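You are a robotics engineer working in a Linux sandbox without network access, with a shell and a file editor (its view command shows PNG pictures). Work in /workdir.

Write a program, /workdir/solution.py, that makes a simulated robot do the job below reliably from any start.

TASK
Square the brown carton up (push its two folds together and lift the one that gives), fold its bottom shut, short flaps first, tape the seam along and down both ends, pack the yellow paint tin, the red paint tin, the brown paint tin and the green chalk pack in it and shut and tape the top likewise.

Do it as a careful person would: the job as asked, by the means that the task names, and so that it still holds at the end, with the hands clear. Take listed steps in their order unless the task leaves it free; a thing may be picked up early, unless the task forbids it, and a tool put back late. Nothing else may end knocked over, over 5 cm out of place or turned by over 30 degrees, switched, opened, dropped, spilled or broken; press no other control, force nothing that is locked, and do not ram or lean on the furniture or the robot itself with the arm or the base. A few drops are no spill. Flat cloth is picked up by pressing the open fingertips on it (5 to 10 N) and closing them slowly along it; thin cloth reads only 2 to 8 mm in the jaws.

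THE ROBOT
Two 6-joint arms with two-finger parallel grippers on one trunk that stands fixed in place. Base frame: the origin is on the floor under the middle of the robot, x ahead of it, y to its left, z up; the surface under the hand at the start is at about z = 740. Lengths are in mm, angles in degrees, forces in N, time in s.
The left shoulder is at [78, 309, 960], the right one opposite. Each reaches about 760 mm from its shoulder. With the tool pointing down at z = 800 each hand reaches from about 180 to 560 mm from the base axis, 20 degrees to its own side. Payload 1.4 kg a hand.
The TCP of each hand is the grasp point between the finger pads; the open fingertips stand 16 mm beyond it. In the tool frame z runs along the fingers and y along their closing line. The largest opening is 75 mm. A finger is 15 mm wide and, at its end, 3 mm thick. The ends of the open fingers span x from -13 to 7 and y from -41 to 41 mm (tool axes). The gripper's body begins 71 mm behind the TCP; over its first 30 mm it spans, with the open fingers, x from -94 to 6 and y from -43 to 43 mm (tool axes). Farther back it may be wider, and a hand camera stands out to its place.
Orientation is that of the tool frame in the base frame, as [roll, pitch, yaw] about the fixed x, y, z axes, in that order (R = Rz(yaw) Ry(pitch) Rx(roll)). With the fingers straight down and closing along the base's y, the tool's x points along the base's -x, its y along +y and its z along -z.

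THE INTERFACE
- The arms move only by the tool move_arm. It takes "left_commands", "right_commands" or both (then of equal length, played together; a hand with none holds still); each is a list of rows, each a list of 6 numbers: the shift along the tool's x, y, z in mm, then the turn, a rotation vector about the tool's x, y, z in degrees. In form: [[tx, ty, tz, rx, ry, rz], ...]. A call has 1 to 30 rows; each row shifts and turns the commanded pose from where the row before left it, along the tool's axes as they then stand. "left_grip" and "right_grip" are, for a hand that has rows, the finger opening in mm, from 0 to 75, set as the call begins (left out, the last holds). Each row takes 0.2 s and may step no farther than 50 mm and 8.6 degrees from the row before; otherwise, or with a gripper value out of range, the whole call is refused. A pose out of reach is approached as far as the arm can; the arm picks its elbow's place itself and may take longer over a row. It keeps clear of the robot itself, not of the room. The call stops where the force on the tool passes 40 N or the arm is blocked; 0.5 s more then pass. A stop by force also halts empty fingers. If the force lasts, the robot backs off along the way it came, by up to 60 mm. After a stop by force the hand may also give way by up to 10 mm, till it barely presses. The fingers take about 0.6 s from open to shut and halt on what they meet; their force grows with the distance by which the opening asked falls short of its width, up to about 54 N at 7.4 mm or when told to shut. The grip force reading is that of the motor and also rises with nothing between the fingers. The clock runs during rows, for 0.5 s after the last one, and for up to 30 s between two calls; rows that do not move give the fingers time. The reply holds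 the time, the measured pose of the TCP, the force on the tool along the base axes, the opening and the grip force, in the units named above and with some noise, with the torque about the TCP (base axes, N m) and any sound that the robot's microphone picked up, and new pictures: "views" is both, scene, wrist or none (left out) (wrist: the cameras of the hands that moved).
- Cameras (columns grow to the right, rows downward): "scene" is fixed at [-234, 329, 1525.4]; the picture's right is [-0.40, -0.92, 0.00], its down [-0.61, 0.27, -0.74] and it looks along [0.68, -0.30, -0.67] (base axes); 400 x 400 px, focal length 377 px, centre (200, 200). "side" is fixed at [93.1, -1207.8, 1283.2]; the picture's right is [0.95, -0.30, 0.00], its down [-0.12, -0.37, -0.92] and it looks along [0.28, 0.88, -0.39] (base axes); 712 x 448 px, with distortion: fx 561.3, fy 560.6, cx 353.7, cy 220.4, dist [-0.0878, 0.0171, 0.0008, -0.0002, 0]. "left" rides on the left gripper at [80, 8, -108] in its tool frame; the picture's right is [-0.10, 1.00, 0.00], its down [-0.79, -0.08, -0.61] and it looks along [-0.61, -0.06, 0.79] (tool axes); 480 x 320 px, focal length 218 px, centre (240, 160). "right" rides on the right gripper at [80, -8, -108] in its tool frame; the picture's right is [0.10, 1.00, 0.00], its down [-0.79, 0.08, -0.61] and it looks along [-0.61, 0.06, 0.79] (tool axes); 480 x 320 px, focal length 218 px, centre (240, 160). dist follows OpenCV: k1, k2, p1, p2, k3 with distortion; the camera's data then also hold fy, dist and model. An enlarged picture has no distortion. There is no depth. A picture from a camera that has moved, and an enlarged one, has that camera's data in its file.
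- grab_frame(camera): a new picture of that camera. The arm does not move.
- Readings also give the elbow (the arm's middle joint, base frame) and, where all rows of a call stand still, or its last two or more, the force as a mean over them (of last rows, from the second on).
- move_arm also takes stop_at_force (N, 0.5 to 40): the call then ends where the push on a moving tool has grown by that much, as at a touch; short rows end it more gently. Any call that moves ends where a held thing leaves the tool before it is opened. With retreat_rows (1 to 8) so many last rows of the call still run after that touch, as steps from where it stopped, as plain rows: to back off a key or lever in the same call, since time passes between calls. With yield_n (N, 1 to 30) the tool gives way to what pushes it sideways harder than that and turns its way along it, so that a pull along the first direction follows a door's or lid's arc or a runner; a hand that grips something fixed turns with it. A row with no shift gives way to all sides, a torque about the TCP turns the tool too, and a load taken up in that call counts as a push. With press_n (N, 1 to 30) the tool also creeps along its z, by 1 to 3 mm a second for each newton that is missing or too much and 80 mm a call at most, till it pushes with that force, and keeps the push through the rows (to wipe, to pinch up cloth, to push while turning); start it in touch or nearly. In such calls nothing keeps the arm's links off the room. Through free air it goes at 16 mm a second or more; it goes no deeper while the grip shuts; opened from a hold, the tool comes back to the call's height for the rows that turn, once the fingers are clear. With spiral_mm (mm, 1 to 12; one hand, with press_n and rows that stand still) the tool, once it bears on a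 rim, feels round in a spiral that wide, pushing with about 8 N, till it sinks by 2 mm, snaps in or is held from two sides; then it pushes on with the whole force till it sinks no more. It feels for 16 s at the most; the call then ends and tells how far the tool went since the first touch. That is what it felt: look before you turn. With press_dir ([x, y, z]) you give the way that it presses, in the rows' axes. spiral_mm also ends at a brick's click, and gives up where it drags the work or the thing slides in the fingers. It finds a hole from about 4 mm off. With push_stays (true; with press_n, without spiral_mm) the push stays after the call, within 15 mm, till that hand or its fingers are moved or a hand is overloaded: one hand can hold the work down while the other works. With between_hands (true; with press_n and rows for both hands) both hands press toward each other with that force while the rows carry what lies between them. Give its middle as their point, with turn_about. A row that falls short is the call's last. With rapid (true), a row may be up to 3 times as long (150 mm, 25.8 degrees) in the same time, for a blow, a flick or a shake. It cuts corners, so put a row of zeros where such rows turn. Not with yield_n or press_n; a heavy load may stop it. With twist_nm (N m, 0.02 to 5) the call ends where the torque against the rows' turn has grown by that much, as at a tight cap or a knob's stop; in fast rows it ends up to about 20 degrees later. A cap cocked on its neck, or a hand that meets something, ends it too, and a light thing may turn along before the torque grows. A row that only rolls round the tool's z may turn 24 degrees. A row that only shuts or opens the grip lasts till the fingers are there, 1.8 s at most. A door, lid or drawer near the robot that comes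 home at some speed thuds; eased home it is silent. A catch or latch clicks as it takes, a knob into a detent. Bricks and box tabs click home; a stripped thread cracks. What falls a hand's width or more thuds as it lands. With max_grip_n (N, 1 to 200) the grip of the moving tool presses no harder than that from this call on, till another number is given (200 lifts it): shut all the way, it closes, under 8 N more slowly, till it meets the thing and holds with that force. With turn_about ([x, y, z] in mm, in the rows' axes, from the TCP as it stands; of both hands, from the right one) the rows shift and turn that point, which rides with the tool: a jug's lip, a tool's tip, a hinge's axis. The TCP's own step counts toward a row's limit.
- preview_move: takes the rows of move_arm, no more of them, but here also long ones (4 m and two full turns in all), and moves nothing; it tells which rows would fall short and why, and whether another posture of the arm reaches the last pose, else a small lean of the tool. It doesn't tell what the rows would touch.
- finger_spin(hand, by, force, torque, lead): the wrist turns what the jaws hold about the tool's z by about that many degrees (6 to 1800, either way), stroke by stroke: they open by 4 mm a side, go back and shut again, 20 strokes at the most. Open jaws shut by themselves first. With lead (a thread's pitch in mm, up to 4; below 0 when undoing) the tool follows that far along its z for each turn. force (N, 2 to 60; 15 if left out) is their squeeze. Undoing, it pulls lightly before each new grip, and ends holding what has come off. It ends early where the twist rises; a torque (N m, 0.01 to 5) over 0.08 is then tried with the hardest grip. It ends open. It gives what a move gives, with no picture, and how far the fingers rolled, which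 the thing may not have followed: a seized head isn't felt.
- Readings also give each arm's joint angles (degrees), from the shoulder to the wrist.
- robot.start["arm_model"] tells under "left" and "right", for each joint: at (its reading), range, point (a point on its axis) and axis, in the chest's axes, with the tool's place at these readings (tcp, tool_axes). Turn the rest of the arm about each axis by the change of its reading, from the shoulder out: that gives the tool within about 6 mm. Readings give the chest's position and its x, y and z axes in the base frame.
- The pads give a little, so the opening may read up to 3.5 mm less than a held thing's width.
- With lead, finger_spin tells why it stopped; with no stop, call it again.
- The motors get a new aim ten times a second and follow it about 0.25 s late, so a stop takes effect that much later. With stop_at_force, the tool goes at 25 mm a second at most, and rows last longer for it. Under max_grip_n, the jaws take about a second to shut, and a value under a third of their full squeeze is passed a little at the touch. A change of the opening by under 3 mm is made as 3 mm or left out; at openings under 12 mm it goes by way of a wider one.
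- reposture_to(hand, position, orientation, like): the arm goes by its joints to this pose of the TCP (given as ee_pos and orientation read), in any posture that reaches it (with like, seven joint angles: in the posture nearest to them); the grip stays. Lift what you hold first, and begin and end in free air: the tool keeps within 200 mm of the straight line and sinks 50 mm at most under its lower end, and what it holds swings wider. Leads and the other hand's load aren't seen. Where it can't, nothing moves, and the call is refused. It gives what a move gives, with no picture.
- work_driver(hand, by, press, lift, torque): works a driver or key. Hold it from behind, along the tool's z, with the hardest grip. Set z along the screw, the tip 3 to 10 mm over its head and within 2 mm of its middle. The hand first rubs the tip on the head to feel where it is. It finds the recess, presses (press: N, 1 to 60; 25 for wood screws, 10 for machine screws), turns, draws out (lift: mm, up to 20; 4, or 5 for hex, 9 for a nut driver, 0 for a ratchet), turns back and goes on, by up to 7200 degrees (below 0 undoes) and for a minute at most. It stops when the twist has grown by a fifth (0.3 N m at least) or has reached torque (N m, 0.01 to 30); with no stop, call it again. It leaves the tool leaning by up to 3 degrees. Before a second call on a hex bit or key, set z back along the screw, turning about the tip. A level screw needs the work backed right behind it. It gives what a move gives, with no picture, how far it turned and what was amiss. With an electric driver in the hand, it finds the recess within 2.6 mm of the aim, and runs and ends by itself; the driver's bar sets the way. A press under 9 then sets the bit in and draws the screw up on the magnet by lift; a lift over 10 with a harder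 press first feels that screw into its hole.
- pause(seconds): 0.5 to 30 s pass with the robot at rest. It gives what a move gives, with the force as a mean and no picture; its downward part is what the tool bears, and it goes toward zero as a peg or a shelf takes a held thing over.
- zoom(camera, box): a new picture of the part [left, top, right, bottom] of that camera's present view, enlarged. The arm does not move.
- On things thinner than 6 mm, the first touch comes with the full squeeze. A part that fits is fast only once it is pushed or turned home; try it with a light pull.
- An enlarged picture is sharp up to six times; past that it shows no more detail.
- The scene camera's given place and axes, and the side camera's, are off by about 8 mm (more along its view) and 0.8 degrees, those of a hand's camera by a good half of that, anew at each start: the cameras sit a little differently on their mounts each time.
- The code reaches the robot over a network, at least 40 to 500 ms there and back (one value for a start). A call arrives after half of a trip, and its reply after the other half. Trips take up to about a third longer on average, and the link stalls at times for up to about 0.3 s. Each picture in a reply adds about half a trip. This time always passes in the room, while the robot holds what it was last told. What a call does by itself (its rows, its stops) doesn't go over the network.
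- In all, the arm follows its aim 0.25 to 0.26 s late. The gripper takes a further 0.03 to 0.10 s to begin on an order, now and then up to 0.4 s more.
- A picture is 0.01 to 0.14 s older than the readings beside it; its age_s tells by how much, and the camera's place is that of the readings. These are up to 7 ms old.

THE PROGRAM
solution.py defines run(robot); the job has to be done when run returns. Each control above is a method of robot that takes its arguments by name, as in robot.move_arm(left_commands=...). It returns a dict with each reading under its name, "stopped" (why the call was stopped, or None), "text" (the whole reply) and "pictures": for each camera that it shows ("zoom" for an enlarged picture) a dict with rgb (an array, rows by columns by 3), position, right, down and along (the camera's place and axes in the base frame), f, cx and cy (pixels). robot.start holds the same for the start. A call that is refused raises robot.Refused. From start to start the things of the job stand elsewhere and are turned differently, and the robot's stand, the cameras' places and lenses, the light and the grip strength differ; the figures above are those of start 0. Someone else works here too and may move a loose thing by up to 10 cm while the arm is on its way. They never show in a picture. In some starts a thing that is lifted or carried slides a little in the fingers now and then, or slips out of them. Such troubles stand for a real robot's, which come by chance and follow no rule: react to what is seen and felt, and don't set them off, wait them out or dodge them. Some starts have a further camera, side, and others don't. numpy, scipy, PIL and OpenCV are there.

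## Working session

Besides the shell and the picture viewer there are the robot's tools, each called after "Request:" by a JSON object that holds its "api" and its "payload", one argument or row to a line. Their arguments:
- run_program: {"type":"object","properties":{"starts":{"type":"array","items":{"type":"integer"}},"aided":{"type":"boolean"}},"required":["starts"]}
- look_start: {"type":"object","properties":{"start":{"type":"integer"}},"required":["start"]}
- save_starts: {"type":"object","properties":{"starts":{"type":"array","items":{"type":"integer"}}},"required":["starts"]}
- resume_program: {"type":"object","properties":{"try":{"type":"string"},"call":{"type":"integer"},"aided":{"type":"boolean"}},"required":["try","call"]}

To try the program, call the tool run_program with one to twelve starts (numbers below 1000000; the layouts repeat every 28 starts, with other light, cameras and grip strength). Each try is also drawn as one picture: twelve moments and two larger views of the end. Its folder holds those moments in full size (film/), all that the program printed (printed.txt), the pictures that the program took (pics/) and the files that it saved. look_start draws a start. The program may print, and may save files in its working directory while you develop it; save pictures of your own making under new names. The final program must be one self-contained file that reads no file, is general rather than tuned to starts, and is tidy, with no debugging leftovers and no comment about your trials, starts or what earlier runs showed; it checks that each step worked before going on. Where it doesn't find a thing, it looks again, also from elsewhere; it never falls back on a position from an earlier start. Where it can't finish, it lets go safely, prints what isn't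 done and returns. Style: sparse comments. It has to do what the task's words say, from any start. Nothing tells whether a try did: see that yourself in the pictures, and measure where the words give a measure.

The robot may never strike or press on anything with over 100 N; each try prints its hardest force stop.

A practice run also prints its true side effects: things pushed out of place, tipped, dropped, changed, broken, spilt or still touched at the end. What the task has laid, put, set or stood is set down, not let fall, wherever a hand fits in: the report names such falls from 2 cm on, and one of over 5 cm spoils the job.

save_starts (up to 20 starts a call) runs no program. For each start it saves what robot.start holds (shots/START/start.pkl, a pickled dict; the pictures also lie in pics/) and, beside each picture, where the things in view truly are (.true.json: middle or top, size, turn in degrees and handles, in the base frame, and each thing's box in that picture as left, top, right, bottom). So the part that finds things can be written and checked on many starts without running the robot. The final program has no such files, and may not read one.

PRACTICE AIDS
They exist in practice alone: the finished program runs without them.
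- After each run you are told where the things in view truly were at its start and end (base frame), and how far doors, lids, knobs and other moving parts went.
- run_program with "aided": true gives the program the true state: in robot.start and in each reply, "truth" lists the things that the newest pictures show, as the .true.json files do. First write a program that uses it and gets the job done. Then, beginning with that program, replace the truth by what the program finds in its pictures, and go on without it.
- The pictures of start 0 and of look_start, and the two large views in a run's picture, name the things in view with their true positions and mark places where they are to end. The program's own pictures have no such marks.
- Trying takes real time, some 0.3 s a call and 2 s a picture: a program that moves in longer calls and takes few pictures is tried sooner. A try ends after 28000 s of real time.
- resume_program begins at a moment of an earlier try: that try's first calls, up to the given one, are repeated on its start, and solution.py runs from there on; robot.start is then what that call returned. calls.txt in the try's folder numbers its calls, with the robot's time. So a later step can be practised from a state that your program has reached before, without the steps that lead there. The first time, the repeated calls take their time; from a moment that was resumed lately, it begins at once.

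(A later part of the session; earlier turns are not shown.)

Request:
{"api": "run_program", "payload": {
  "starts": [0,5,7,9,10,14,15,20],
  "aided": true
}}

```text
start 0: the program ran to its end; ended at 4546 s after 2250 calls; force stops 0; side effects: none; picture: runs/109_start0/film.png
truly, at the start (base frame, mm): yellow paint tin middle [368.0, 18.0, 759.0], turned 62.0 degrees; brown carton inside top [350.0, -192.0, 813.0], turned -110.0 degrees; red paint tin middle [369.0, 192.0, 759.0], turned 145.0 degrees; brown paint tin middle [469.0, 87.0, 759.0], turned 75.0 degrees; green chalk pack middle [279.0, 107.0, 753.0], turned -117.0 degrees; brown carton back wall middle [343.0, -339.0, 751.0], turned to 178.0 degrees (shut 90.0, open 0.0); brown carton back bottom flap middle [262.0, -309.0, 751.0], turned to 0.0 degrees (shut 90.0, open 0.0); brown carton left wall middle [402.0, -180.0, 748.0], turned to 2.0 degrees (shut 90.0, open 0.0); brown carton front bottom flap middle [311.0, -178.0, 742.0], turned to 0.0 degrees (shut 90.0, open 0.0); brown carton left bottom flap middle [325.0, -151.0, 748.0], turned to 0.0 degrees (shut 90.0, open 0.0); brown carton right wall middle [332.0, -367.0, 744.0], turned to 2.0 degrees (shut 90.0, open 0.0); brown carton right bottom flap middle [255.0, -338.0, 744.0], turned to -0.0 degrees (shut 90.0, open 0.0); brown carton back top flap middle [423.0, -369.0, 751.0], turned to 0.0 degrees (shut 90.0, open 0.0); brown carton front top flap middle [472.0, -238.0, 742.0], turned to 0.0 degrees (shut 90.0, open 0.0); brown carton left top flap middle [479.0, -209.0, 748.0], turned to 0.0 degrees (shut 90.0, open 0.0); brown carton right top flap middle [409.0, -396.0, 744.0], turned to -0.0 degrees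 (shut 90.0, open 0.0)
truly, at the end (base frame, mm): brown carton middle [464.0, 178.0, 792.0], turned -15.0 degrees; yellow paint tin middle [518.0, 95.0, 766.0], turned -170.0 degrees; brown carton inside top [445.0, 109.0, 748.0], turned -15.0 degrees; red paint tin middle [451.0, 152.0, 763.0], turned 68.0 degrees; brown paint tin middle [499.0, 141.0, 766.0], turned 47.0 degrees; green chalk pack middle [440.0, 90.0, 757.0], turned 81.0 degrees; brown carton left top flap middle [382.0, 126.0, 839.0], turned to 90.0 degrees (shut 90.0, open 0.0); brown carton front top flap middle [455.0, 144.0, 843.0], turned to 90.3 degrees (shut 90.0, open 0.0); brown carton left wall middle [347.0, 135.0, 792.0], turned to 89.8 degrees (shut 90.0, open 0.0); red tape gun middle [455.0, -594.0, 769.0], turned -11.0 degrees; brown carton back top flap middle [437.0, 74.0, 843.0], turned to 90.1 degrees (shut 90.0, open 0.0); brown carton left bottom flap middle [382.0, 126.0, 745.0], turned to 89.7 degrees (shut 90.0, open 0.0); brown carton right top flap middle [510.0, 92.0, 839.0], turned to 90.0 degrees (shut 90.0, open 0.0); brown carton back wall middle [428.0, 39.0, 792.0], turned to 90.2 degrees (shut 90.0, open 0.0)
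truly, parts that move: brown carton back wall turns from 90 (shut) to 0 (open) degrees: 178 at the start, 45 to 178 on the way, 90.2 at the end; brown carton back bottom flap turns from 90 (shut) to 0 (open) degrees: 0 at the start, -19.6 to 90.3 on the way, 90 at the end; brown carton left wall turns from 90 (shut) to 0 (open) degrees: 2 at the start, 2 to 135.1 on the way, 89.8 at the end; brown carton front bottom flap turns from 90 (shut) to 0 (open) degrees: 0 at the start, -1 to 90.4 on the way, 90 at the end; brown carton left bottom flap turns from 90 (shut) to 0 (open) degrees: 0 at the start, 0 to 138.8 on the way, 89.7 at the end; brown carton right wall turns from 90 (shut) to 0 (open) degrees: 2 at the start, 2 to 135.1 on the way, 89.8 at the end; brown carton right bottom flap turns from 90 (shut) to 0 (open) degrees: -0 at the start, -0 to 133.4 on the way, 89.7 at the end; brown carton back top flap turns from 90 (shut) to 0 (open) degrees: 0 at the start, -3.2 to 90.3 on the way, 90.1 at the end
done 2250

start 5: the program ran to its end; ended at 2112 s after 1217 calls; force stops 0; side effects: none; picture: runs/109_start5/film.png
truly, at the start (base frame, mm): brown carton middle [522.0, 48.0, 742.0], turned -91.0 degrees; yellow paint tin middle [366.0, 205.0, 759.0], turned -86.0 degrees; brown carton inside top [478.0, 49.0, 813.0], turned -91.0 degrees; red paint tin middle [386.0, 310.0, 759.0], turned 104.0 degrees; brown paint tin middle [290.0, 126.0, 759.0], turned -154.0 degrees; green chalk pack middle [600.0, 218.0, 753.0], turned 178.0 degrees; brown carton back bottom flap middle [433.0, -89.0, 751.0], turned to 0.0 degrees (shut 90.0, open 0.0); brown carton front bottom flap middle [436.0, 50.0, 742.0], turned to 0.0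 degrees (shut 90.0, open 0.0); brown carton right bottom flap middle [436.0, -120.0, 744.0], turned to -0.0 degrees (shut 90.0, open 0.0); brown carton left bottom flap middle [440.0, 80.0, 748.0], turned to 0.0 degrees (shut 90.0, open 0.0); brown carton back wall middle [519.0, -91.0, 751.0], turned to 178.0 degrees (shut 90.0, open 0.0); brown carton right wall middle [518.0, -122.0, 744.0], turned to 2.0 degrees (shut 90.0, open 0.0); brown carton left wall middle [523.0, 79.0, 748.0], turned to 2.0 degrees (shut 90.0, open 0.0); brown carton back top flap middle [605.0, -93.0, 751.0], turned to 0.0 degrees (shut 90.0, open 0.0); brown carton right top flap middle [601.0, -123.0, 744.0], turned to -0.0 degrees (shut 90.0, open 0.0); brown carton front top flap middle [609.0, 46.0, 742.0], turned to 0.0 degrees (shut 90.0, open 0.0)
truly, at the end (base frame, mm): brown carton middle [534.0, 59.0, 792.0], turned -31.0 degrees; yellow paint tin middle [512.0, -57.0, 766.0], turned -10.0 degrees; brown carton inside top [497.0, -3.0, 748.0], turned -31.0 degrees; red paint tin middle [488.0, 52.0, 766.0], turned -16.0 degrees; brown paint tin middle [550.0, 11.0, 766.0], turned -172.0 degrees; green chalk pack middle [449.0, -11.0, 760.0], turned -121.0 degrees; red tape gun middle [436.0, -433.0, 769.0], turned 25.0 degrees; brown carton left wall middle [410.0, 49.0, 792.0], turned to 89.8 degrees (shut 90.0, open 0.0); brown carton left top flap middle [440.0, 31.0, 839.0], turned to 90.0 degrees (shut 90.0, open 0.0)
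truly, parts that move: brown carton back bottom flap turns from 90 (shut) to 0 (open) degrees: 0 at the start, -19.6 to 90.3 on the way, 90 at the end; brown carton front bottom flap turns from 90 (shut) to 0 (open) degrees: 0 at the start, -0.7 to 90.4 on the way, 90 at the end; brown carton right bottom flap turns from 90 (shut) to 0 (open) degrees: -0 at the start, -0 to 133.9 on the way, 89.7 at the end; brown carton left bottom flap turns from 90 (shut) to 0 (open) degrees: 0 at the start, 0 to 149.6 on the way, 89.7 at the end; brown carton back wall turns from 90 (shut) to 0 (open) degrees: 178 at the start, 45 to 178 on the way, 90.2 at the end; brown carton right wall turns from 90 (shut) to 0 (open) degrees: 2 at the start, 2 to 135 on the way, 89.8 at the end; brown carton left wall turns from 90 (shut) to 0 (open) degrees: 2 at the start, 2 to 135 on the way, 89.8 at the end; brown carton back top flap turns from 90 (shut) to 0 (open) degrees: 0 at the start, -1.3 to 90.4 on the way, 90.1 at the end
done 1217

start 7: the program ran to its end; ended at 2491 s after 1252 calls; force stops 0; side effects: none; picture: runs/109_start7/film.png
truly, at the start (base frame, mm): brown carton middle [297.0, -180.0, 742.0], turned -63.0 degrees; yellow paint tin middle [468.0, -109.0, 759.0], turned 124.0 degrees; brown carton inside top [257.0, -200.0, 813.0], turned -63.0 degrees; red paint tin middle [393.0, 74.0, 759.0], turned -12.0 degrees; brown paint tin middle [487.0, -19.0, 759.0], turned 145.0 degrees; green chalk pack middle [314.0, 137.0, 753.0], turned 75.0 degrees; brown carton back wall middle [360.0, -305.0, 751.0], turned to 178.0 degrees (shut 90.0, open 0.0); brown carton left wall middle [284.0, -153.0, 748.0], turned to 2.0 degrees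 (shut 90.0, open 0.0); brown carton back top flap middle [437.0, -266.0, 751.0], turned to 0.0 degrees (shut 90.0, open 0.0); brown carton front top flap middle [374.0, -141.0, 742.0], turned to 0.0 degrees (shut 90.0, open 0.0); brown carton left top flap middle [357.0, -116.0, 748.0], turned to 0.0 degrees (shut 90.0, open 0.0); brown carton back bottom flap middle [282.0, -343.0, 751.0], turned to 0.0 degrees (shut 90.0, open 0.0); brown carton front bottom flap middle [220.0, -218.0, 742.0], turned to 0.0 degrees (shut 90.0, open 0.0); brown carton left bottom flap middle [210.0, -190.0, 748.0], turned to 0.0 degrees (shut 90.0, open 0.0); brown carton right wall middle [373.0, -332.0, 744.0], turned to 2.0 degrees (shut 90.0, open 0.0); brown carton right top flap middle [447.0, -295.0, 744.0], turned to -0.0 degrees (shut 90.0, open 0.0)
truly, at the end (base frame, mm): brown carton middle [501.0, -177.0, 792.0], turned -96.0 degrees; yellow paint tin middle [385.0, -210.0, 766.0], turned 142.0 degrees; brown carton inside top [430.0, -169.0, 748.0], turned -96.0 degrees; red paint tin middle [474.0, -140.0, 766.0], turned -172.0 degrees; brown paint tin middle [464.0, -217.0, 766.0], turned 29.0 degrees; green chalk pack middle [403.0, -141.0, 760.0], turned 175.0 degrees; brown carton right top flap middle [421.0, -239.0, 846.0], turned to 78.6 degrees (shut 90.0, open 0.0); brown carton back top flap middle [358.0, -168.0, 879.0], turned to 0.3 degrees (shut 90.0, open 0.0); brown carton right wall middle [418.0, -274.0, 792.0], turned to 87.2 degrees (shut 90.0, open 0.0); red tape gun middle [366.0, -584.0, 769.0], turned 52.0 degrees; brown carton front top flap middle [502.0, -177.0, 879.0], turned to -1.4 degrees (shut 90.0, open 0.0); brown carton back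 wall middle [358.0, -168.0, 793.0], turned to 92.8 degrees (shut 90.0, open 0.0); brown carton right bottom flap middle [421.0, -238.0, 745.0], turned to 89.7 degrees (shut 90.0, open 0.0); brown carton left top flap middle [438.0, -106.0, 847.0], turned to 77.7 degrees (shut 90.0, open 0.0); brown carton back bottom flap middle [393.0, -172.0, 742.0], turned to 89.9 degrees (shut 90.0, open 0.0); brown carton front bottom flap middle [466.0, -173.0, 742.0], turned to 89.9 degrees (shut 90.0, open 0.0)
truly, parts that move: brown carton back wall turns from 90 (shut) to 0 (open) degrees: 178 at the start, 45 to 178 on the way, 92.8 at the end; brown carton left wall turns from 90 (shut) to 0 (open) degrees: 2 at the start, 2 to 135 on the way, 87.2 at the end; brown carton back top flap turns from 90 (shut) to 0 (open) degrees: 0 at the start, -1.7 to 4.9 on the way, 0.3 at the end; brown carton front top flap turns from 90 (shut) to 0 (open) degrees: 0 at the start, -1.7 to 3.7 on the way, -1.4 at the end; brown carton left top flap turns from 90 (shut) to 0 (open) degrees: 0 at the start, 0 to 137.9 on the way, 77.7 at the end; brown carton back bottom flap turns from 90 (shut) to 0 (open) degrees: 0 at the start, -20.8 to 90.2 on the way, 89.9 at the end; brown carton front bottom flap turns from 90 (shut) to 0 (open) degrees: 0 at the start, -1.4 to 90.4 on the way, 89.9 at the end; brown carton left bottom flap turns from 90 (shut) to 0 (open) degrees: 0 at the start, 0 to 137.7 on the way, 89.7 at the end
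FAILED 12 fold the top's long flaps 1252 Trouble('the carton does not get to where there is room')

start 9: the program ran to its end; ended at 2607 s after 1346 calls; force stops 0; side effects: none; picture: runs/109_start9/film.png
truly, at the start (base frame, mm): yellow paint tin middle [633.0, 81.0, 759.0], turned 119.0 degrees; brown carton inside top [326.0, -137.0, 813.0], turned -93.0 degrees; red paint tin middle [493.0, 170.0, 759.0], turned 118.0 degrees; brown paint tin middle [473.0, 68.0, 759.0], turned -53.0 degrees; green chalk pack middle [317.0, 46.0, 753.0], turned 7.0 degrees; brown carton left bottom flap middle [290.0, -104.0, 748.0], turned to 0.0 degrees (shut 90.0, open 0.0); brown carton front bottom flap middle [284.0, -134.0, 742.0], turned to 0.0 degrees (shut 90.0, open 0.0); brown carton left wall middle [372.0, -109.0, 748.0], turned to 2.0 degrees (shut 90.0, open 0.0); brown carton back bottom flap middle [276.0, -274.0, 751.0], turned to 0.0 degrees (shut 90.0, open 0.0); brown carton left top flap middle [454.0, -114.0, 748.0], turned to 0.0 degrees (shut 90.0, open 0.0); brown carton back wall middle [362.0, -279.0, 751.0], turned to 178.0 degrees (shut 90.0, open 0.0); brown carton front top flap middle [456.0, -144.0, 742.0], turned to 0.0 degrees (shut 90.0, open 0.0); brown carton right bottom flap middle [278.0, -304.0, 744.0], turned to -0.0 degrees (shut 90.0, open 0.0); brown carton right wall middle [361.0, -309.0, 744.0], turned to 2.0 degrees (shut 90.0, open 0.0); brown carton back top flap middle [448.0, -284.0, 751.0], turned to 0.0 degrees (shut 90.0, open 0.0); brown carton right top flap middle [443.0, -314.0, 744.0], turned to -0.0 degrees (shut 90.0, open 0.0)
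truly, at the end (base frame, mm): brown carton middle [420.0, -22.0, 792.0], turned 15.0 degrees; yellow paint tin middle [465.0, -93.0, 765.0], turned -105.0 degrees; brown carton inside top [439.0, -91.0, 748.0], turned 15.0 degrees; red paint tin middle [418.0, -50.0, 765.0], turned 92.0 degrees; brown paint tin middle [470.0, -37.0, 766.0], turned -134.0 degrees; green chalk pack middle [411.0, -113.0, 760.0], turned 96.0 degrees; red tape gun middle [372.0, -571.0, 769.0], turned 48.0 degrees; brown carton left top flap middle [378.0, -106.0, 839.0], turned to 89.7 degrees (shut 90.0, open 0.0); brown carton back top flap middle [455.0, -124.0, 843.0], turned to 89.7 degrees (shut 90.0, open 0.0); brown carton left wall middle [344.0, -118.0, 792.0], turned to 87.2 degrees (shut 90.0, open 0.0); brown carton back wall middle [465.0, -158.0, 793.0], turned to 92.8 degrees (shut 90.0, open 0.0); brown carton front top flap middle [430.0, -56.0, 843.0], turned to 90.0 degrees (shut 90.0, open 0.0); brown carton left bottom flap middle [378.0, -106.0, 746.0], turned to 89.7 degrees (shut 90.0, open 0.0); brown carton back bottom flap middle [455.0, -124.0, 742.0], turned to 89.9 degrees (shut 90.0, open 0.0); brown carton right top flap middle [507.0, -74.0, 839.0], turned to 89.7 degrees (shut 90.0, open 0.0)
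truly, parts that move: brown carton left bottom flap turns from 90 (shut) to 0 (open) degrees: 0 at the start, 0 to 136.9 on the way, 89.7 at the end; brown carton front bottom flap turns from 90 (shut) to 0 (open) degrees: 0 at the start, -1.3 to 90.4 on the way, 89.9 at the end; brown carton left wall turns from 90 (shut) to 0 (open) degrees: 2 at the start, 2 to 135 on the way, 87.2 at the end; brown carton back bottom flap turns from 90 (shut) to 0 (open) degrees: 0 at the start, -17.8 to 90.3 on the way, 89.9 at the end; brown carton left top flap turns from 90 (shut) to 0 (open) degrees: 0 at the start, 0 to 137.7 on the way, 89.7 at the end; brown carton back wall turns from 90 (shut) to 0 (open) degrees: 178 at the start, 45 to 178 on the way, 92.8 at the end; brown carton front top flap turns from 90 (shut) to 0 (open) degrees: 0 at the start, -0.5 to 90.3 on the way, 90 at the end; brown carton right bottom flap turns from 90 (shut) to 0 (open) degrees: -0 at the start, -0 to 134.5 on the way, 89.7 at the end
FAILED 13 tape the top 1346 Trouble('the carton does not get to where there is room')

start 10: the program ran to its end; ended at 2309 s after 1087 calls; force stops 0; side effects: none; picture: runs/109_start10/film.png
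truly, at the start (base frame, mm): yellow paint tin middle [596.0, 237.0, 759.0], turned 115.0 degrees; brown carton inside top [475.0, -110.0, 813.0], turned -90.0 degrees; red paint tin middle [499.0, 28.0, 759.0], turned -18.0 degrees; brown paint tin middle [413.0, 65.0, 759.0], turned -165.0 degrees; green chalk pack middle [389.0, 174.0, 753.0], turned -36.0 degrees; brown carton front bottom flap middle [434.0, -110.0, 742.0], turned to 0.0 degrees (shut 90.0, open 0.0); brown carton left bottom flap middle [438.0, -80.0, 748.0], turned to 0.0 degrees (shut 90.0, open 0.0); brown carton back bottom flap middle [434.0, -250.0, 751.0], turned to 0.0 degrees (shut 90.0, open 0.0); brown carton right bottom flap middle [438.0, -280.0, 744.0], turned to -0.0 degrees (shut 90.0, open 0.0); brown carton left wall middle [520.0, -80.0, 748.0], turned to 2.0 degrees (shut 90.0, open 0.0); brown carton back wall middle [520.0, -250.0, 751.0], turned to 178.0 degrees (shut 90.0, open 0.0); brown carton right wall middle [520.0, -280.0, 744.0], turned to 2.0 degrees (shut 90.0, open 0.0); brown carton left top flap middle [602.0, -80.0, 748.0], turned to 0.0 degrees (shut 90.0, open 0.0); brown carton front top flap middle [606.0, -110.0, 742.0], turned to 0.0 degrees (shut 90.0, open 0.0); brown carton back top flap middle [606.0, -250.0, 751.0], turned to 0.0 degrees (shut 90.0, open 0.0); brown carton right top flap middle [602.0, -280.0, 744.0], turned to -0.0 degrees (shut 90.0, open 0.0)
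truly, at the end (base frame, mm): brown carton middle [544.0, 37.0, 792.0], turned -30.0 degrees; yellow paint tin middle [528.0, -81.0, 766.0], turned 143.0 degrees; brown carton inside top [509.0, -26.0, 748.0], turned -30.0 degrees; red paint tin middle [499.0, 27.0, 766.0], turned -95.0 degrees; brown paint tin middle [567.0, -10.0, 766.0], turned 80.0 degrees; green chalk pack middle [466.0, -38.0, 760.0], turned 61.0 degrees; red tape gun middle [554.0, -502.0, 769.0], turned 10.0 degrees; brown carton back wall middle [479.0, -91.0, 792.0], turned to 92.8 degrees (shut 90.0, open 0.0); brown carton back top flap middle [497.0, -60.0, 843.0], turned to 90.0 degrees (shut 90.0, open 0.0)
truly, parts that move: brown carton front bottom flap turns from 90 (shut) to 0 (open) degrees: 0 at the start, -0.1 to 90.4 on the way, 90 at the end; brown carton left bottom flap turns from 90 (shut) to 0 (open) degrees: 0 at the start, 0 to 149.3 on the way, 89.7 at the end; brown carton back bottom flap turns from 90 (shut) to 0 (open) degrees: 0 at the start, -18.6 to 90.3 on the way, 90 at the end; brown carton right bottom flap turns from 90 (shut) to 0 (open) degrees: -0 at the start, -0 to 135.2 on the way, 89.7 at the end; brown carton left wall turns from 90 (shut) to 0 (open) degrees: 2 at the start, 2 to 135 on the way, 87.2 at the end; brown carton back wall turns from 90 (shut) to 0 (open) degrees: 178 at the start, 45 to 178 on the way, 92.8 at the end; brown carton right wall turns from 90 (shut) to 0 (open) degrees: 2 at the start, 2 to 135 on the way, 87.2 at the end; brown carton left top flap turns from 90 (shut) to 0 (open) degrees: 0 at the start, 0 to 137.8 on the way, 89.9 at the end
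done 1087

start 14: the program ran to its end; ended at 326 s after 170 calls; force stops 0; side effects: none; picture: runs/109_start14/film.png
truly, at the start (base frame, mm): brown carton middle [445.0, -75.0, 742.0], turned -68.0 degrees; yellow paint tin middle [555.0, 319.0, 759.0], turned -62.0 degrees; brown carton inside top [403.0, -92.0, 813.0], turned -68.0 degrees; red paint tin middle [398.0, 211.0, 759.0], turned -160.0 degrees; brown paint tin middle [506.0, 186.0, 759.0], turned -164.0 degrees; green chalk pack middle [656.0, 103.0, 753.0], turned 73.0 degrees; brown carton left bottom flap middle [357.0, -78.0, 748.0], turned to 0.0 degrees (shut 90.0, open 0.0); brown carton front bottom flap middle [365.0, -107.0, 742.0], turned to 0.0 degrees (shut 90.0, open 0.0); brown carton left wall middle [434.0, -47.0, 748.0], turned to 2.0 degrees (shut 90.0, open 0.0); brown carton back bottom flap middle [416.0, -237.0, 751.0], turned to 0.0 degrees (shut 90.0, open 0.0); brown carton right bottom flap middle [431.0, -264.0, 744.0], turned to -0.0 degrees (shut 90.0, open 0.0); brown carton back wall middle [497.0, -205.0, 751.0], turned to 178.0 degrees (shut 90.0, open 0.0); brown carton left top flap middle [510.0, -17.0, 748.0], turned to 0.0 degrees (shut 90.0, open 0.0); brown carton right wall middle [508.0, -233.0, 744.0], turned to 2.0 degrees (shut 90.0, open 0.0); brown carton front top flap middle [525.0, -43.0, 742.0], turned to 0.0 degrees (shut 90.0, open 0.0); brown carton back top flap middle [577.0, -173.0, 751.0], turned to 0.0 degrees (shut 90.0, open 0.0)
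truly, at the end (base frame, mm): yellow paint tin middle [555.0, 319.0, 759.0], turned -62.0 degrees; brown carton inside top [403.0, -92.0, 813.0], turned -68.0 degrees; red paint tin middle [475.0, 431.0, 759.0], turned -146.0 degrees; brown paint tin middle [410.0, 372.0, 759.0], turned -149.0 degrees; green chalk pack middle [656.0, 103.0, 753.0], turned 73.0 degrees; red tape gun middle [382.0, -581.0, 769.0], turned 44.0 degrees; brown carton right bottom flap middle [431.0, -264.0, 744.0], turned to -0.0 degrees (shut 90.0, open 0.0); brown carton back bottom flap middle [416.0, -237.0, 751.0], turned to 0.0 degrees (shut 90.0, open 0.0); brown carton right wall middle [508.0, -233.0, 744.0], turned to 2.0 degrees (shut 90.0, open 0.0); brown carton back wall middle [497.0, -205.0, 751.0], turned to 178.0 degrees (shut 90.0, open 0.0); brown carton front bottom flap middle [365.0, -107.0, 742.0], turned to 0.0 degrees (shut 90.0, open 0.0); brown carton left bottom flap middle [357.0, -78.0, 748.0], turned to 0.0 degrees (shut 90.0, open 0.0)
truly, parts that move: brown carton left bottom flap turns from 90 (shut) to 0 (open) degrees: 0 at the start, 0 to 0 on the way, 0 at the end; brown carton front bottom flap turns from 90 (shut) to 0 (open) degrees: 0 at the start, 0 to 0 on the way, 0 at the end; brown carton left wall turns from 90 (shut) to 0 (open) degrees: 2 at the start, 2 to 2 on the way, 2 at the end; brown carton back bottom flap turns from 90 (shut) to 0 (open) degrees: 0 at the start, 0 to 0 on the way, 0 at the end; brown carton right bottom flap turns from 90 (shut) to 0 (open) degrees: -0 at the start, -0 to -0 on the way, -0 at the end; brown carton back wall turns from 90 (shut) to 0 (open) degrees: 178 at the start, 178 to 178 on the way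, 178 at the end; brown carton left top flap turns from 90 (shut) to 0 (open) degrees: 0 at the start, 0 to 0 on the way, 0 at the end; brown carton right wall turns from 90 (shut) to 0 (open) degrees: 2 at the start, 2 to 2 on the way, 2 at the end
FAILED 0 make room 170 Trouble('out of reach')

start 15: the program ran to its end; ended at 495 s after 292 calls; force stops 0; side effects: none; picture: runs/109_start15/film.png
truly, at the start (base frame, mm): brown carton middle [522.0, -98.0, 742.0], turned -106.0 degrees; yellow paint tin middle [654.0, 166.0, 759.0], turned -15.0 degrees; brown carton inside top [479.0, -86.0, 813.0], turned -106.0 degrees; red paint tin middle [504.0, 137.0, 759.0], turned 4.0 degrees; brown paint tin middle [751.0, 244.0, 759.0], turned -104.0 degrees; green chalk pack middle [408.0, 116.0, 753.0], turned 134.0 degrees; brown carton back bottom flap middle [400.0, -209.0, 751.0], turned to 0.0 degrees (shut 90.0, open 0.0); brown carton front bottom flap middle [439.0, -74.0, 742.0], turned to 0.0 degrees (shut 90.0, open 0.0); brown carton right bottom flap middle [396.0, -239.0, 744.0], turned to -0.0 degrees (shut 90.0, open 0.0); brown carton left bottom flap middle [451.0, -47.0, 748.0], turned to 0.0 degrees (shut 90.0, open 0.0); brown carton back wall middle [483.0, -233.0, 751.0], turned to 178.0 degrees (shut 90.0, open 0.0); brown carton right wall middle [475.0, -262.0, 744.0], turned to 2.0 degrees (shut 90.0, open 0.0); brown carton left wall middle [530.0, -69.0, 748.0], turned to 2.0 degrees (shut 90.0, open 0.0); brown carton back top flap middle [566.0, -257.0, 751.0], turned to 0.0 degrees (shut 90.0, open 0.0); brown carton right top flap middle [554.0, -285.0, 744.0], turned to -0.0 degrees (shut 90.0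, open 0.0); brown carton front top flap middle [605.0, -122.0, 742.0], turned to 0.0 degrees (shut 90.0, open 0.0)
truly, at the end (base frame, mm): brown carton middle [522.0, -98.0, 742.0], turned -106.0 degrees; yellow paint tin middle [494.0, 340.0, 759.0], turned -2.0 degrees; brown carton inside top [479.0, -86.0, 813.0], turned -106.0 degrees; red paint tin middle [387.0, 420.0, 759.0], turned 25.0 degrees; brown paint tin middle [751.0, 244.0, 759.0], turned -104.0 degrees; green chalk pack middle [487.0, 442.0, 753.0], turned 151.0 degrees; red tape gun middle [370.0, -588.0, 769.0], turned 44.0 degrees; brown carton right bottom flap middle [396.0, -239.0, 744.0], turned to -0.0 degrees (shut 90.0, open 0.0); brown carton back bottom flap middle [400.0, -209.0, 751.0], turned to 0.0 degrees (shut 90.0, open 0.0); brown carton right wall middle [475.0, -262.0, 744.0], turned to 2.0 degrees (shut 90.0, open 0.0); brown carton back wall middle [483.0, -233.0, 751.0], turned to 178.0 degrees (shut 90.0, open 0.0); brown carton right top flap middle [554.0, -285.0, 744.0], turned to -0.0 degrees (shut 90.0, open 0.0); brown carton back top flap middle [566.0, -257.0, 751.0], turned to 0.0 degrees (shut 90.0, open 0.0)
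truly, parts that move: brown carton back bottom flap turns from 90 (shut) to 0 (open) degrees: 0 at the start, 0 to 0 on the way, 0 at the end; brown carton front bottom flap turns from 90 (shut) to 0 (open) degrees: 0 at the start, 0 to 0 on the way, 0 at the end; brown carton right bottom flap turns from 90 (shut) to 0 (open) degrees: -0 at the start, -0 to -0 on the way, -0 at the end; brown carton left bottom flap turns from 90 (shut) to 0 (open) degrees: 0 at the start, 0 to 0 on the way, 0 at the end; brown carton back wall turns from 90 (shut) to 0 (open) degrees: 178 at the start, 178 to 178 on the way, 178 at the end; brown carton right wall turns from 90 (shut) to 0 (open) degrees: 2 at the start, 2 to 2 on the way, 2 at the end; brown carton left wall turns from 90 (shut) to 0 (open) degrees: 2 at the start, 2 to 2 on the way, 2 at the end; brown carton back top flap turns from 90 (shut) to 0 (open) degrees: 0 at the start, 0 to 0 on the way, 0 at the end
FAILED 0 make room 292 Trouble('the brown paint tin can not be picked up')

start 20: the program ran to its end; ended at 1928 s after 1091 calls; force stops 0; side effects: none; picture: runs/109_start20/film.png
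truly, at the start (base frame, mm): brown carton middle [429.0, -110.0, 742.0], turned 10.0 degrees; yellow paint tin middle [593.0, 124.0, 759.0], turned -49.0 degrees; brown carton inside top [436.0, -154.0, 813.0], turned 10.0 degrees; red paint tin middle [365.0, 180.0, 759.0], turned -156.0 degrees; brown paint tin middle [584.0, 248.0, 759.0], turned -100.0 degrees; green chalk pack middle [308.0, 79.0, 753.0], turned -107.0 degrees; brown carton left wall middle [399.0, -115.0, 748.0], turned to 2.0 degrees (shut 90.0, open 0.0); brown carton left bottom flap middle [413.0, -196.0, 748.0], turned to 0.0 degrees (shut 90.0, open 0.0); brown carton left top flap middle [386.0, -34.0, 748.0], turned to 0.0 degrees (shut 90.0, open 0.0); brown carton front bottom flap middle [443.0, -195.0, 742.0], turned to 0.0 degrees (shut 90.0, open 0.0); brown carton front top flap middle [415.0, -25.0, 742.0], turned to 0.0 degrees (shut 90.0, open 0.0); brown carton back wall middle [567.0, -87.0, 751.0], turned to 178.0 degrees (shut 90.0, open 0.0); brown carton back bottom flap middle [581.0, -172.0, 751.0], turned to 0.0 degrees (shut 90.0, open 0.0); brown carton back top flap middle [553.0, -2.0, 751.0], turned to 0.0 degrees (shut 90.0, open 0.0); brown carton right bottom flap middle [610.0, -163.0, 744.0], turned to -0.0 degrees (shut 90.0, open 0.0); brown carton right top flap middle [583.0, 0.0, 744.0], turned to -0.0 degrees (shut 90.0, open 0.0)
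truly, at the end (base frame, mm): brown carton middle [543.0, 62.0, 792.0], turned -30.0 degrees; yellow paint tin middle [519.0, -56.0, 766.0], turned 25.0 degrees; brown carton inside top [507.0, 0.0, 748.0], turned -30.0 degrees; red paint tin middle [504.0, 48.0, 766.0], turned 76.0 degrees; brown paint tin middle [566.0, 15.0, 766.0], turned -174.0 degrees; green chalk pack middle [461.0, -10.0, 760.0], turned 60.0 degrees; red tape gun middle [431.0, -538.0, 769.0], turned 20.0 degrees; brown carton left top flap middle [453.0, 32.0, 839.0], turned to 89.8 degrees (shut 90.0, open 0.0); brown carton left wall middle [421.0, 49.0, 792.0], turned to 87.6 degrees (shut 90.0, open 0.0)
truly, parts that move: brown carton left wall turns from 90 (shut) to 0 (open) degrees: 2 at the start, 2 to 135 on the way, 87.6 at the end; brown carton left bottom flap turns from 90 (shut) to 0 (open) degrees: 0 at the start, 0 to 136.2 on the way, 89.7 at the end; brown carton left top flap turns from 90 (shut) to 0 (open) degrees: 0 at the start, 0 to 137.9 on the way, 89.8 at the end; brown carton front bottom flap turns from 90 (shut) to 0 (open) degrees: 0 at the start, -1.6 to 90.3 on the way, 90 at the end; brown carton front top flap turns from 90 (shut) to 0 (open) degrees: 0 at the start, -0.5 to 89.9 on the way, 89.9 at the end; brown carton back wall turns from 90 (shut) to 0 (open) degrees: 178 at the start, 45 to 178 on the way, 92.4 at the end; brown carton back bottom flap turns from 90 (shut) to 0 (open) degrees: 0 at the start, -19.4 to 90.3 on the way, 90 at the end; brown carton back top flap turns from 90 (shut) to 0 (open) degrees: 0 at the start, -0.9 to 90.4 on the way, 90.2 at the end
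done 1091
```

```bash
cd /workdir; for s in 0 5 7 9 10 20; do echo "--- $s"; grep -E "TROUBLE|STOP|FAILED|tape |missed|AGAIN|LIMIT|NEAR|SHORT" runs/109_start$s/log.txt | grep -v "==" | cut -c1-200; done
```

```text
--- 0
223 SHORT 223 (row 11 (row 11: the arm would meet the other arm; short by 12.0 mm and 3.0 degrees))
223 STOP None
223 TROUBLE the arm was stopped (by the other arm) make_room calibrate study travel move send send
519 TRAVEL AGAIN left [ 0.9 -2.6  3.2 -4.6  0.9  3.4]
530 TRAVEL AGAIN left [-0.9 -2.3  4.7 -2.2 -1.4 -1.2]
646 tape (1.00 None 0.00) [393 -158 -32.1 r0 s90 U47,78,53,79 L3,2,-1,-0] ((0.04 0.14) (0.50 0.85) (0.01 0.01))
646 TROUBLE the tape does not lie along the seam and down both ends tape
766 tape (1.00 None 0.00) [395 -162 -30.6 r0 s90 U48,79,53,80 L3,2,-1,-0] ((0.02 0.12) (0.17 0.43) (0.01 0.03))
766 TROUBLE the tape does not lie along the seam and down both ends tape
884 tape (1.00 None 1.00) [398 -160 -31.3 r0 s89 U90,90,90,90 L2,0,-0,-2] ((0.64 0.74) (0.67 0.71) (0.19 0.29) (0.23 0.27))
949 TRAVEL AGAIN left [ 1.5  0.5  1.  -4.1 -0.1  2.8]
1160 STOP stopped in row 8 (left hand): the held thing left the tool; the commanded pose is now the measured one
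1160 missed green 0.00
1401 TROUBLE the carton does not get to where there is room fold_long_flaps fold bring
1524 TROUBLE the carton does not get to where there is room fold_long_flaps fold bring
1655 TROUBLE the carton does not get to where there is room fold_long_flaps fold bring
1809 TRAVEL AGAIN left [ 0.2 -2.2  4.9 -3.2  0.5  0.2]
1894 TROUBLE the carton does not get to where there is room tape bring
2007 TROUBLE the carton does not get to where there is room tape bring
2115 STOP stopped in row 7 (right hand): the held thing left the tool; the commanded pose is now the measured one
2115 missed gun 0.00
2230 tape (1.00 1.00 1.00) [442 115 -16.0 r0 s88 U90,90,90,90 L90,90,90,90] ((0.62 0.78) (0.62 0.68) (0.15 0.34) (0.26 0.32))
--- 5
532 tape (1.00 0.00 0.00) [463 -68 -25.9 r0 s89 U90,90,90,90 L1,2,0,-1] ((0.03 0.13) (1.34 2.01) (0.01 0.02) (0.03 0.04))
532 TROUBLE the tape does not lie along the seam and down both ends tape
654 tape (1.00 1.00 1.00) [462 -68 -25.7 r0 s90 U90,90,90,90 L2,3,-0,-1] ((0.68 0.71) (0.58 0.64) (0.39 0.49) (0.25 0.28))
1165   LIMIT left [-5.3 12.  69.  32.  70.  40.  18. ]
1190 tape (1.00 1.00 1.00) [505 1 -30.2 r0 s90 U90,90,90,90 L90,90,90,90] ((0.67 0.73) (0.60 0.65) (0.27 0.35) (0.26 0.29) (0.18 0.19))
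--- 7
535 tape (1.00 1.00 1.00) [416 -32 -24.7 r0 s87 U90,90,90,90 L2,2,1,-1] ((0.70 0.74) (0.63 0.67) (0.23 0.37) (0.14 0.16) (0.27 0.29))
908 TROUBLE the carton does not get to where there is room fold_long_flaps fold bring
1017 TROUBLE the carton does not get to where there is room fold_long_flaps fold bring
1128 TROUBLE the carton does not get to where there is room fold_long_flaps fold bring
1248 TROUBLE the carton does not get to where there is room fold_long_flaps fold bring
1252 FAILED (, line 1837, in do , line 1692, in fold_long_flaps , line 1644, in fold , line 1342, in bring) Trouble('the carton does not get to where there is room')
--- 9
541 tape (1.00 1.00 1.00) [462 -61 -26.7 r0 s86 U90,90,90,90 L1,1,1,-1] ((0.69 0.73) (0.61 0.65) (0.29 0.43) (0.35 0.39) (0.32 0.34))
1022 TROUBLE the roller has left the carton tape run_tape round_edge roll
1108 TROUBLE the roller has left the carton tape run_tape roll
1232 TROUBLE the carton does not get to where there is room tape bring
1342 TROUBLE the carton does not get to where there is room tape bring
1346 FAILED (, line 1837, in do , line 1722, in tape , line 1342, in bring) Trouble('the carton does not get to where there is room')
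--- 10
544 tape (1.00 1.00 1.00) [460 -59 -26.0 r0 s87 U90,90,90,90 L2,1,2,-1] ((0.63 0.70) (0.60 0.65) (0.33 0.43) (0.20 0.25) (0.77 0.80))
1015 TRAVEL AGAIN left [ 0.2 -1.9  4.3 -2.1  0.2  0.2]
1060 tape (1.00 1.00 1.00) [503 -28 -29.6 r0 s93 U90,90,90,90 L90,90,90,90] ((0.64 0.71) (0.62 0.69) (0.28 0.34) (0.36 0.40) (0.17 0.19))
--- 20
144 STOP stopped in row 6 (left hand): the held thing left the tool; the commanded pose is now the measured one
144 missed yellow 0.00
192 SHORT 192 (row 2 (row 2: the arm would meet the robot's body; short by 8.0 mm and 1.0 degrees))
563 TRAVEL AGAIN right [-0.7  2.2 -4.   1.2  0.5 -0.1]
566 tape (1.00 None 1.00) [460 -63 -20.9 r0 s88 U90,90,90,90 L3,1,2,0] ((0.62 0.70) (0.57 0.64) (0.23 0.26))
1064 tape (1.00 1.00 1.00) [503 3 -29.0 r0 s94 U90,90,90,90 L90,90,90,90] ((0.63 0.70) (0.58 0.64) (0.19 0.23) (0.24 0.31) (0.18 0.19))
```

```bash
cd /workdir; awk '/== 12/{f=1} f' runs/109_start7/log.txt | cut -c1-220 | head -30; echo; awk '/== 13/{f=1} f' runs/109_start9/log.txt | cut -c1-220 | head -30
```

```text
808 == 12 fold the top's long flaps t1565 real 913 cpu 31
808 station long_flaps_room [ 465 -180  -85] 7.54 -39.96
808 drag [402.5  30.1 -96.3] [ 465. -180.  -85.] (0 103.50) ((55 195) (55 165)) [16.1 16.9]
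824 look [449 29 -126.9 r0 s92 U-0,75,-0,75 L90,90,90,90] 0.79 | true [448.   27.4 792. ] y-126.8 t90 s87 lt=78 rt=79
824 station long_flaps_room [ 465 -180  -85] 7.74 -372.04
824 drag [ 449.4   29.3 -126.9] [ 465. -180.  -85.] (0 103.50) ((45 120) (55 165)) [ 9.6 14.7]
840 look [427 -172 -96.1 r0 s93 U0,75,0,76 L90,90,90,90] 0.89 | true [ 425.2 -172.6  792.5] y-95.8 t90 s87 lt=78 rt=79
840 station long_flaps_room [ 465 -180  -85] 7.59 7.38
840 drag [ 426.8 -171.7  -96.1] [ 465. -180.  -85.] (0 103.50) ((55 195) (55 150)) [16.3 18.8]
856 look [427 -171 -96.1 r0 s92 U0,76,1,76 L90,90,90,90] 0.89 | true [ 425.2 -172.6  792.5] y-95.8 t90 s87 lt=78 rt=79
856 station long_flaps_room [ 465 -180  -85] 7.61 7.40
856 drag [ 427.1 -171.5  -96.1] [ 465. -180.  -85.] (0 103.50) ((55 195) (55 150)) [16.4 18.8]
874 look [427 -171 -96.1 r0 s93 U1,76,1,77 L90,90,90,90] 0.90 | true [ 425.2 -172.6  792.5] y-95.8 t90 s87 lt=78 rt=79
874 station long_flaps_room [ 465 -180  -85] 7.57 7.37
874 drag [ 426.7 -171.2  -96.1] [ 465. -180.  -85.] (0 103.50) ((55 195) (55 150)) [16.3 18.7]
891 look [427 -172 -96.3 r0 s93 U0,77,1,78 L90,90,90,90] 0.90 | true [ 425.2 -172.6  792.5] y-95.8 t90 s87 lt=78 rt=79
891 station long_flaps_room [ 465 -180  -85] 7.61 7.40
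891 drag [ 426.8 -171.7  -96.3] [ 465. -180.  -85.] (0 103.50) ((55 195) (55 150)) [16.4 18.8]
908 look [427 -171 -96.1 r0 s92 U0,77,1,78 L90,90,90,90] 0.88 | true [ 425.2 -172.6  792.5] y-95.8 t90 s87 lt=78 rt=79
908 TROUBLE the carton does not get to where there is room fold_long_flaps fold bring
918 look [426 -172 -96.4 r0 s93 U1,77,1,79 L90,90,90,90] 0.90 | true [ 425.2 -172.6  792.5] y-95.8 t90 s87 lt=78 rt=79
918 station long_flaps_room [ 465 -180  -85] 7.31 7.09
918 drag [ 425.9 -171.6  -96.4] [ 465. -180.  -85.] (0 103.50) ((55 195) (55 150)) [15.4 17.8]
934 look [427 -171 -96.2 r0 s93 U-0,77,1,79 L90,90,90,90] 0.86 | true [ 425.2 -172.6  792.5] y-95.8 t90 s87 lt=78 rt=79
934 station long_flaps_room [ 465 -180  -85] 7.51 7.30
934 drag [ 426.8 -171.3  -96.2] [ 465. -180.  -85.] (0 103.50) ((55 195) (55 150)) [16.  18.5]
951 look [427 -171 -96.3 r0 s93 U0,78,1,79 L90,90,90,90] 0.91 | true [ 425.2 -172.6  792.5] y-95.8 t90 s87 lt=78 rt=79
951 station long_flaps_room [ 465 -180  -85] 7.61 7.40
951 drag [ 426.7 -171.4  -96.3] [ 465. -180.  -85.] (0 103.50) ((55 195) (55 150)) [16.4 18.8]
968 look [427 -171 -96.1 r0 s92 U0,78,1,80 L90,90,90,90] 0.89 | true [ 425.2 -172.6  792.5] y-95.8 t90 s87 lt=78 rt=79

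909 == 13 tape the top t1741 real 1014 cpu 34
909 station taping_room [475  90 -28] 7.38 -528.78
909 drag [ 494.5 -148.4  -92.3] [454.5 -30.  -48. ] (0 103.50) ((55 195) (45 120)) [16.2  9. ]
929 look [461 -32 -50.4 r0 s92 U41,80,42,80 L90,90,90,90] 0.92 | true [459.1 -31.6 792.5] y-50.5 t90 s87 kt=39 ft=40 lt=88 rt=88
929 station taping_room [475  90 -28] 7.38 -74.80
929 drag [461.3 -31.6 -50.4] [475.  90. -28.] (-90 73.50) ((35 120) (55 195)) [10.2 20. ]
946 look [473 91 -27.1 r0 s94 U40,83,42,80 L90,90,90,90] 0.94 | true [470.6  90.5 792.5] y-26.5 t90 s87 kt=39 ft=40 lt=88 rt=88
946 station taping_room [475  90 -28] 7.38 6.96
948 close gun [ 369.7 -545.4   49.6  743.8] [ 369.9 -546.2   49.3  743.5] 0.64 0.93 true [ 371.8 -546.4  769. ] 48.00 0
950 close gun [ 369.9 -546.2   49.3  743.5] [ 372.1 -542.4   50.   741.3] 0.65 0.92 true [ 371.8 -546.4  769. ] 48.00 0
959 inhand 0.97
968 inhand before
985 roll [-171.8    0.     7. ] [ 0.6 -3.2  2.3  0. ] [0. 0. 0.] rip
986 roll [-161.8    0.     7. ] [1.1 0.3 2.8 0.8] [-3.2 -1.1 -0. ] rip
987 roll [-151.8    0.     7. ] [-0.2  0.8  3.2  0.9] [-2.9 -2.6 -0. ] 
988 roll [-141.8    0.     7. ] [-0.6  0.1  2.2  0.9] [-2.1 -4.2 -0. ] rip
989 roll [-133.8    0.     7. ] [0.1 0.5 0.9 0.8] [-2.  -5.3 -0. ] 
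990 roll [-130.     0.     1.5] [-9.5 -2.1 -1.2  0.8] [-1.5 -5.7 -0. ] 
991 roll [-120.     0.     1.5] [-3.8 -3.7 -3.5  0.1] [-1.5 -5.1 -0. ] 
992 roll [-110.     0.     1.5] [ 6.2 -3.3 -4.3 -0.2] [-1.5 -3.3 -0. ] 
993 roll [-100.     0.     1.5] [ 7.5 -4.6 -2.6  0.3] [-1.5 -1.2 -0. ] 
994 roll [-88.    0.    1.5] [-12.9  -3.9  -0.3   0.9] [-1.5  0.1 -0. ] 
995 roll [-88.   0.   7.] [-9.5 -1.6  1.2 -0.2] [-1.5  0.3 -0. ] rip
996 roll [-76.   0.   7.] [ 2.5  0.2  1.1 -0.9] [-1.5 -0.3 -1.6] 
997 roll [-63.   0.   7.] [14.3 -0.4  1.9 -0.7] [-1.5 -0.9 -1.4] 
998 roll [-50.   0.   7.] [10.5  0.5  0.9  0.4] [-1.5 -1.9 -1.7] rip
999 roll [-35.   0.   7.] [-2.2  0.3  0.8  1.3] [-1.5 -2.3 -1.3] rip
1002 roll [-20.    6.7   7. ] [-5.9 -0.3 -0.5  1.1] [-1.5 -2.7 -0.9] rip
1003 roll [-5.  13.3  7. ] [ 0.9 -0.1 -0.1  0.6] [-1.5 -2.5 -1.3] rip
1004 roll [10. 20.  7.] [-1.5  0.  -2.1  0.7] [-1.5 -2.4 -1.4] rip
```

```bash
cd /workdir; awk '$1>=808 && $1<=818 || $1>=840 && $1<=850' runs/109_start7/trace.txt | cut -c1-200; ls runs/109_start7/ | head -5; ls runs/109_start7/film | head -20
```

```text
808 r tip [ 301.7 -404.6 1024.6] err [-1.1 -4.6  0.4] rot [-0.2 -0.3 -0.5] F [0. 0. 0.] [ 4.2 -0.2  2.6] w 74.6
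809 l tip [415.6 160.8 850.7] err [1.8 0.9 4.1] rot [ 0.6 -0.6 -0.5] F [0. 0. 0.] [-9.  -1.6  1.5] w 0.0
810 r tip [ 385.4 -102.   842.6] err [-0.  -2.9 -2.4] rot [-0.6 -0.1 -0.3] F [0. 0. 0.] [ 2.3 -1.5  1.1] w 0.0
811 l tip [413.3 160.7 845.5] err [-0.5  0.8 -1.1] rot [-0.1  0.6  0.2] F [0. 0. 0.] [0.4 0.2 1.8] w 0.0
811 r tip [383.8 -99.1 844.2] err [-1.7 -0.  -0.9] rot [0.2 0.3 0.3] F [0. 0. 0.] [-4.6 -1.4  2.2] w 0.0
812 l tip [407.6 139.2 839.9] err [-3.9  0.2 -6.7] rot [-0.1  1.3  0.1] F [0. 0. 0.] [ 6.8  3.3 -1.7] w 0.0
812 r tip [386.3 -76.5 846.4] err [-1.4  1.8  1.3] rot [0.5 0.2 0.6] F [0. 0. 0.] [-4.1 -2.9  1.5] w 0.0
813 l tip [399.2 113.9 850.8] err [-11.9 -21.1   4.2] rot [-4.1  3.2 -0.7] F [-0.9 -8.   0. ] [ 6.   2.5 -0.7] w 0.0
813 r tip [383.9 -57.1 857.9] err [-4.3 17.1 12.9] rot [ 3.3 -1.4  3.2] F [0.9 8.  0. ] [-4.7 -1.1  2.4] w 0.0
814 l tip [443.3 -96.3 861.9] err [ -9.7 -20.9  15.3] rot [-3.2 -2.  -2.8] F [ 0.7 -8.   0. ] [-7.7  4.2  1. ] w 0.0
814 r tip [ 463.4 -259.8  859.5] err [-8.  25.3 14.4] rot [5.4 3.4 0.4] F [-0.7  8.   0. ] [-9.1  6.8  1.7] w 0.0
815 l tip [453.2 -75.  852.1] err [ 0.6 -2.6  5.5] rot [-0.9 -1.1 -0.6] F [0. 0. 0.] [ 6.5 -2.5 -0.5] w 0.0
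815 r tip [ 469.6 -290.3  848.4] err [-2.  -2.2  3.3] rot [ 0.4  0.4 -0.3] F [0. 0. 0.] [-6.   4.6 -0.3] w 0.0
816 l tip [450.8 -50.4 842.7] err [ 0.   0.1 -3.9] rot [-0.  -0.4 -0.1] F [0. 0. 0.] [-0.8 -1.6 -0.6] w 0.0
816 r tip [ 474.4 -313.5  847.6] err [ 0.9 -3.5  2.5] rot [ 0.1 -0.4 -0.5] F [0. 0. 0.] [-3.3  3.8  0.9] w 0.0
817 l tip [ 304.2  401.1 1025.9] err [1.4 1.1 1.7] rot [ 0.1 -0.2  0.2] F [0. 0. 0.] [ 3.9 -0.1  0.6] w 74.9
818 r tip [ 303.2 -403.  1025.7] err [ 0.4 -3.   1.5] rot [-0.2 -0.6 -0.2] F [0. 0. 0.] [ 2.9 -1.2  2.7] w 74.9
840 r tip [ 302.2 -401.2 1023.5] err [-0.6 -1.2 -0.7] rot [-0.1 -0.2 -0.2] F [0. 0. 0.] [ 5.5 -3.3  4.7] w 74.9
841 l tip [435.4 -41.3 844.1] err [-2.3  0.6 -2.5] rot [ 0.6 -0.4 -0.6] F [0. 0. 0.] [-7.7  2.8  2.2] w 0.0
842 r tip [ 409.6 -305.5  842.8] err [-0.8 -4.5 -1.6] rot [-0.5  0.5 -0.5] F [0. 0. 0.] [-1.1  1.3  2.6] w 0.0
843 l tip [439.2 -41.1 846.8] err [1.6 0.8 0.2] rot [-0.2  0.   0.3] F [0. 0. 0.] [-5.1  1.2  1.2] w 0.0
843 r tip [ 409.4 -300.1  843. ] err [-1.   0.8 -1.3] rot [ 0.3 -0.1  0. ] F [0. 0. 0.] [ 1.5 -1.7 -1.4] w 0.0
844 l tip [434.2 -64.7 848.3] err [-1.3 -1.9  1.7] rot [-0.7  0.3 -0.1] F [0. 0. 0.] [-6.4  3.1  1.1] w 0.0
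844 r tip [ 411.4 -276.9  844.5] err [-1.3  3.1  0.1] rot [ 0.7 -0.3  0.5] F [0. 0. 0.] [ 4.3 -6.5 -2.9] w 0.0
845 l tip [424.  -90.8 857.9] err [-11.  -24.1  11.3] rot [-2.9 -0.8 -2.5] F [-0.8 -8.   0. ] [-4.   2.6  0.5] w 0.0
845 r tip [ 402.2 -252.3  851.9] err [-10.9  23.8   7.5] rot [4.7 1.4 3.1] F [0.8 8.  0. ] [ 3.1 -2.3 -1.2] w 0.0
846 l tip [444.  -99.3 858.3] err [ -8.9 -23.9  11.7] rot [-3.4 -1.5 -2.9] F [ 0.7 -8.   0. ] [ 8.  -1.8 -1.7] w 0.0
846 r tip [ 459.5 -258.   854.4] err [-12.2  27.1  10.1] rot [5.4 3.5 1.6] F [-0.7  8.   0. ] [-5.4  4.1  1. ] w 0.0
847 l tip [450.1 -74.2 843.2] err [-2.5 -1.8 -3.4] rot [-0.5  0.5 -0.2] F [0. 0. 0.] [ 4.8 -2.3 -0.9] w 0.0
847 r tip [ 472.6 -286.7  848.6] err [0.7 1.4 4.3] rot [1.  0.2 0.1] F [0. 0. 0.] [-4.7  4.1  0.8] w 0.0
848 l tip [451.9 -48.5 840.4] err [ 1.1  2.  -6.2] rot [0.3 0.1 0.5] F [0. 0. 0.] [ 8.8 -4.5 -3.4] w 0.0
848 r tip [ 474.8 -311.5  847.6] err [ 0.9 -1.5  3.3] rot [ 0.8 -0.5 -0.5] F [0. 0. 0.] [-4.2  5.3  0.5] w 0.0
849 l tip [ 302.5  398.4 1024.2] err [-0.3 -1.6 -0. ] rot [ 0.1 -0.1 -0.2] F [0. 0. 0.] [ 0.4  1.6 -0.4] w 74.9
850 r tip [ 303.3 -399.9 1022.8] err [ 0.5  0.1 -1.4] rot [ 0.2 -0.3  0.3] F [0. 0. 0.] [ 4.1 -2.   3.7] w 74.6
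calls.txt
film
film.png
log.txt
pics
00_0s.png
01_62s.png
02_118s.png
03_242s.png
04_379s.png
05_587s.png
06_806s.png
07_998s.png
08_1231s.png
09_1685s.png
10_2074s.png
11_2491s.png
```

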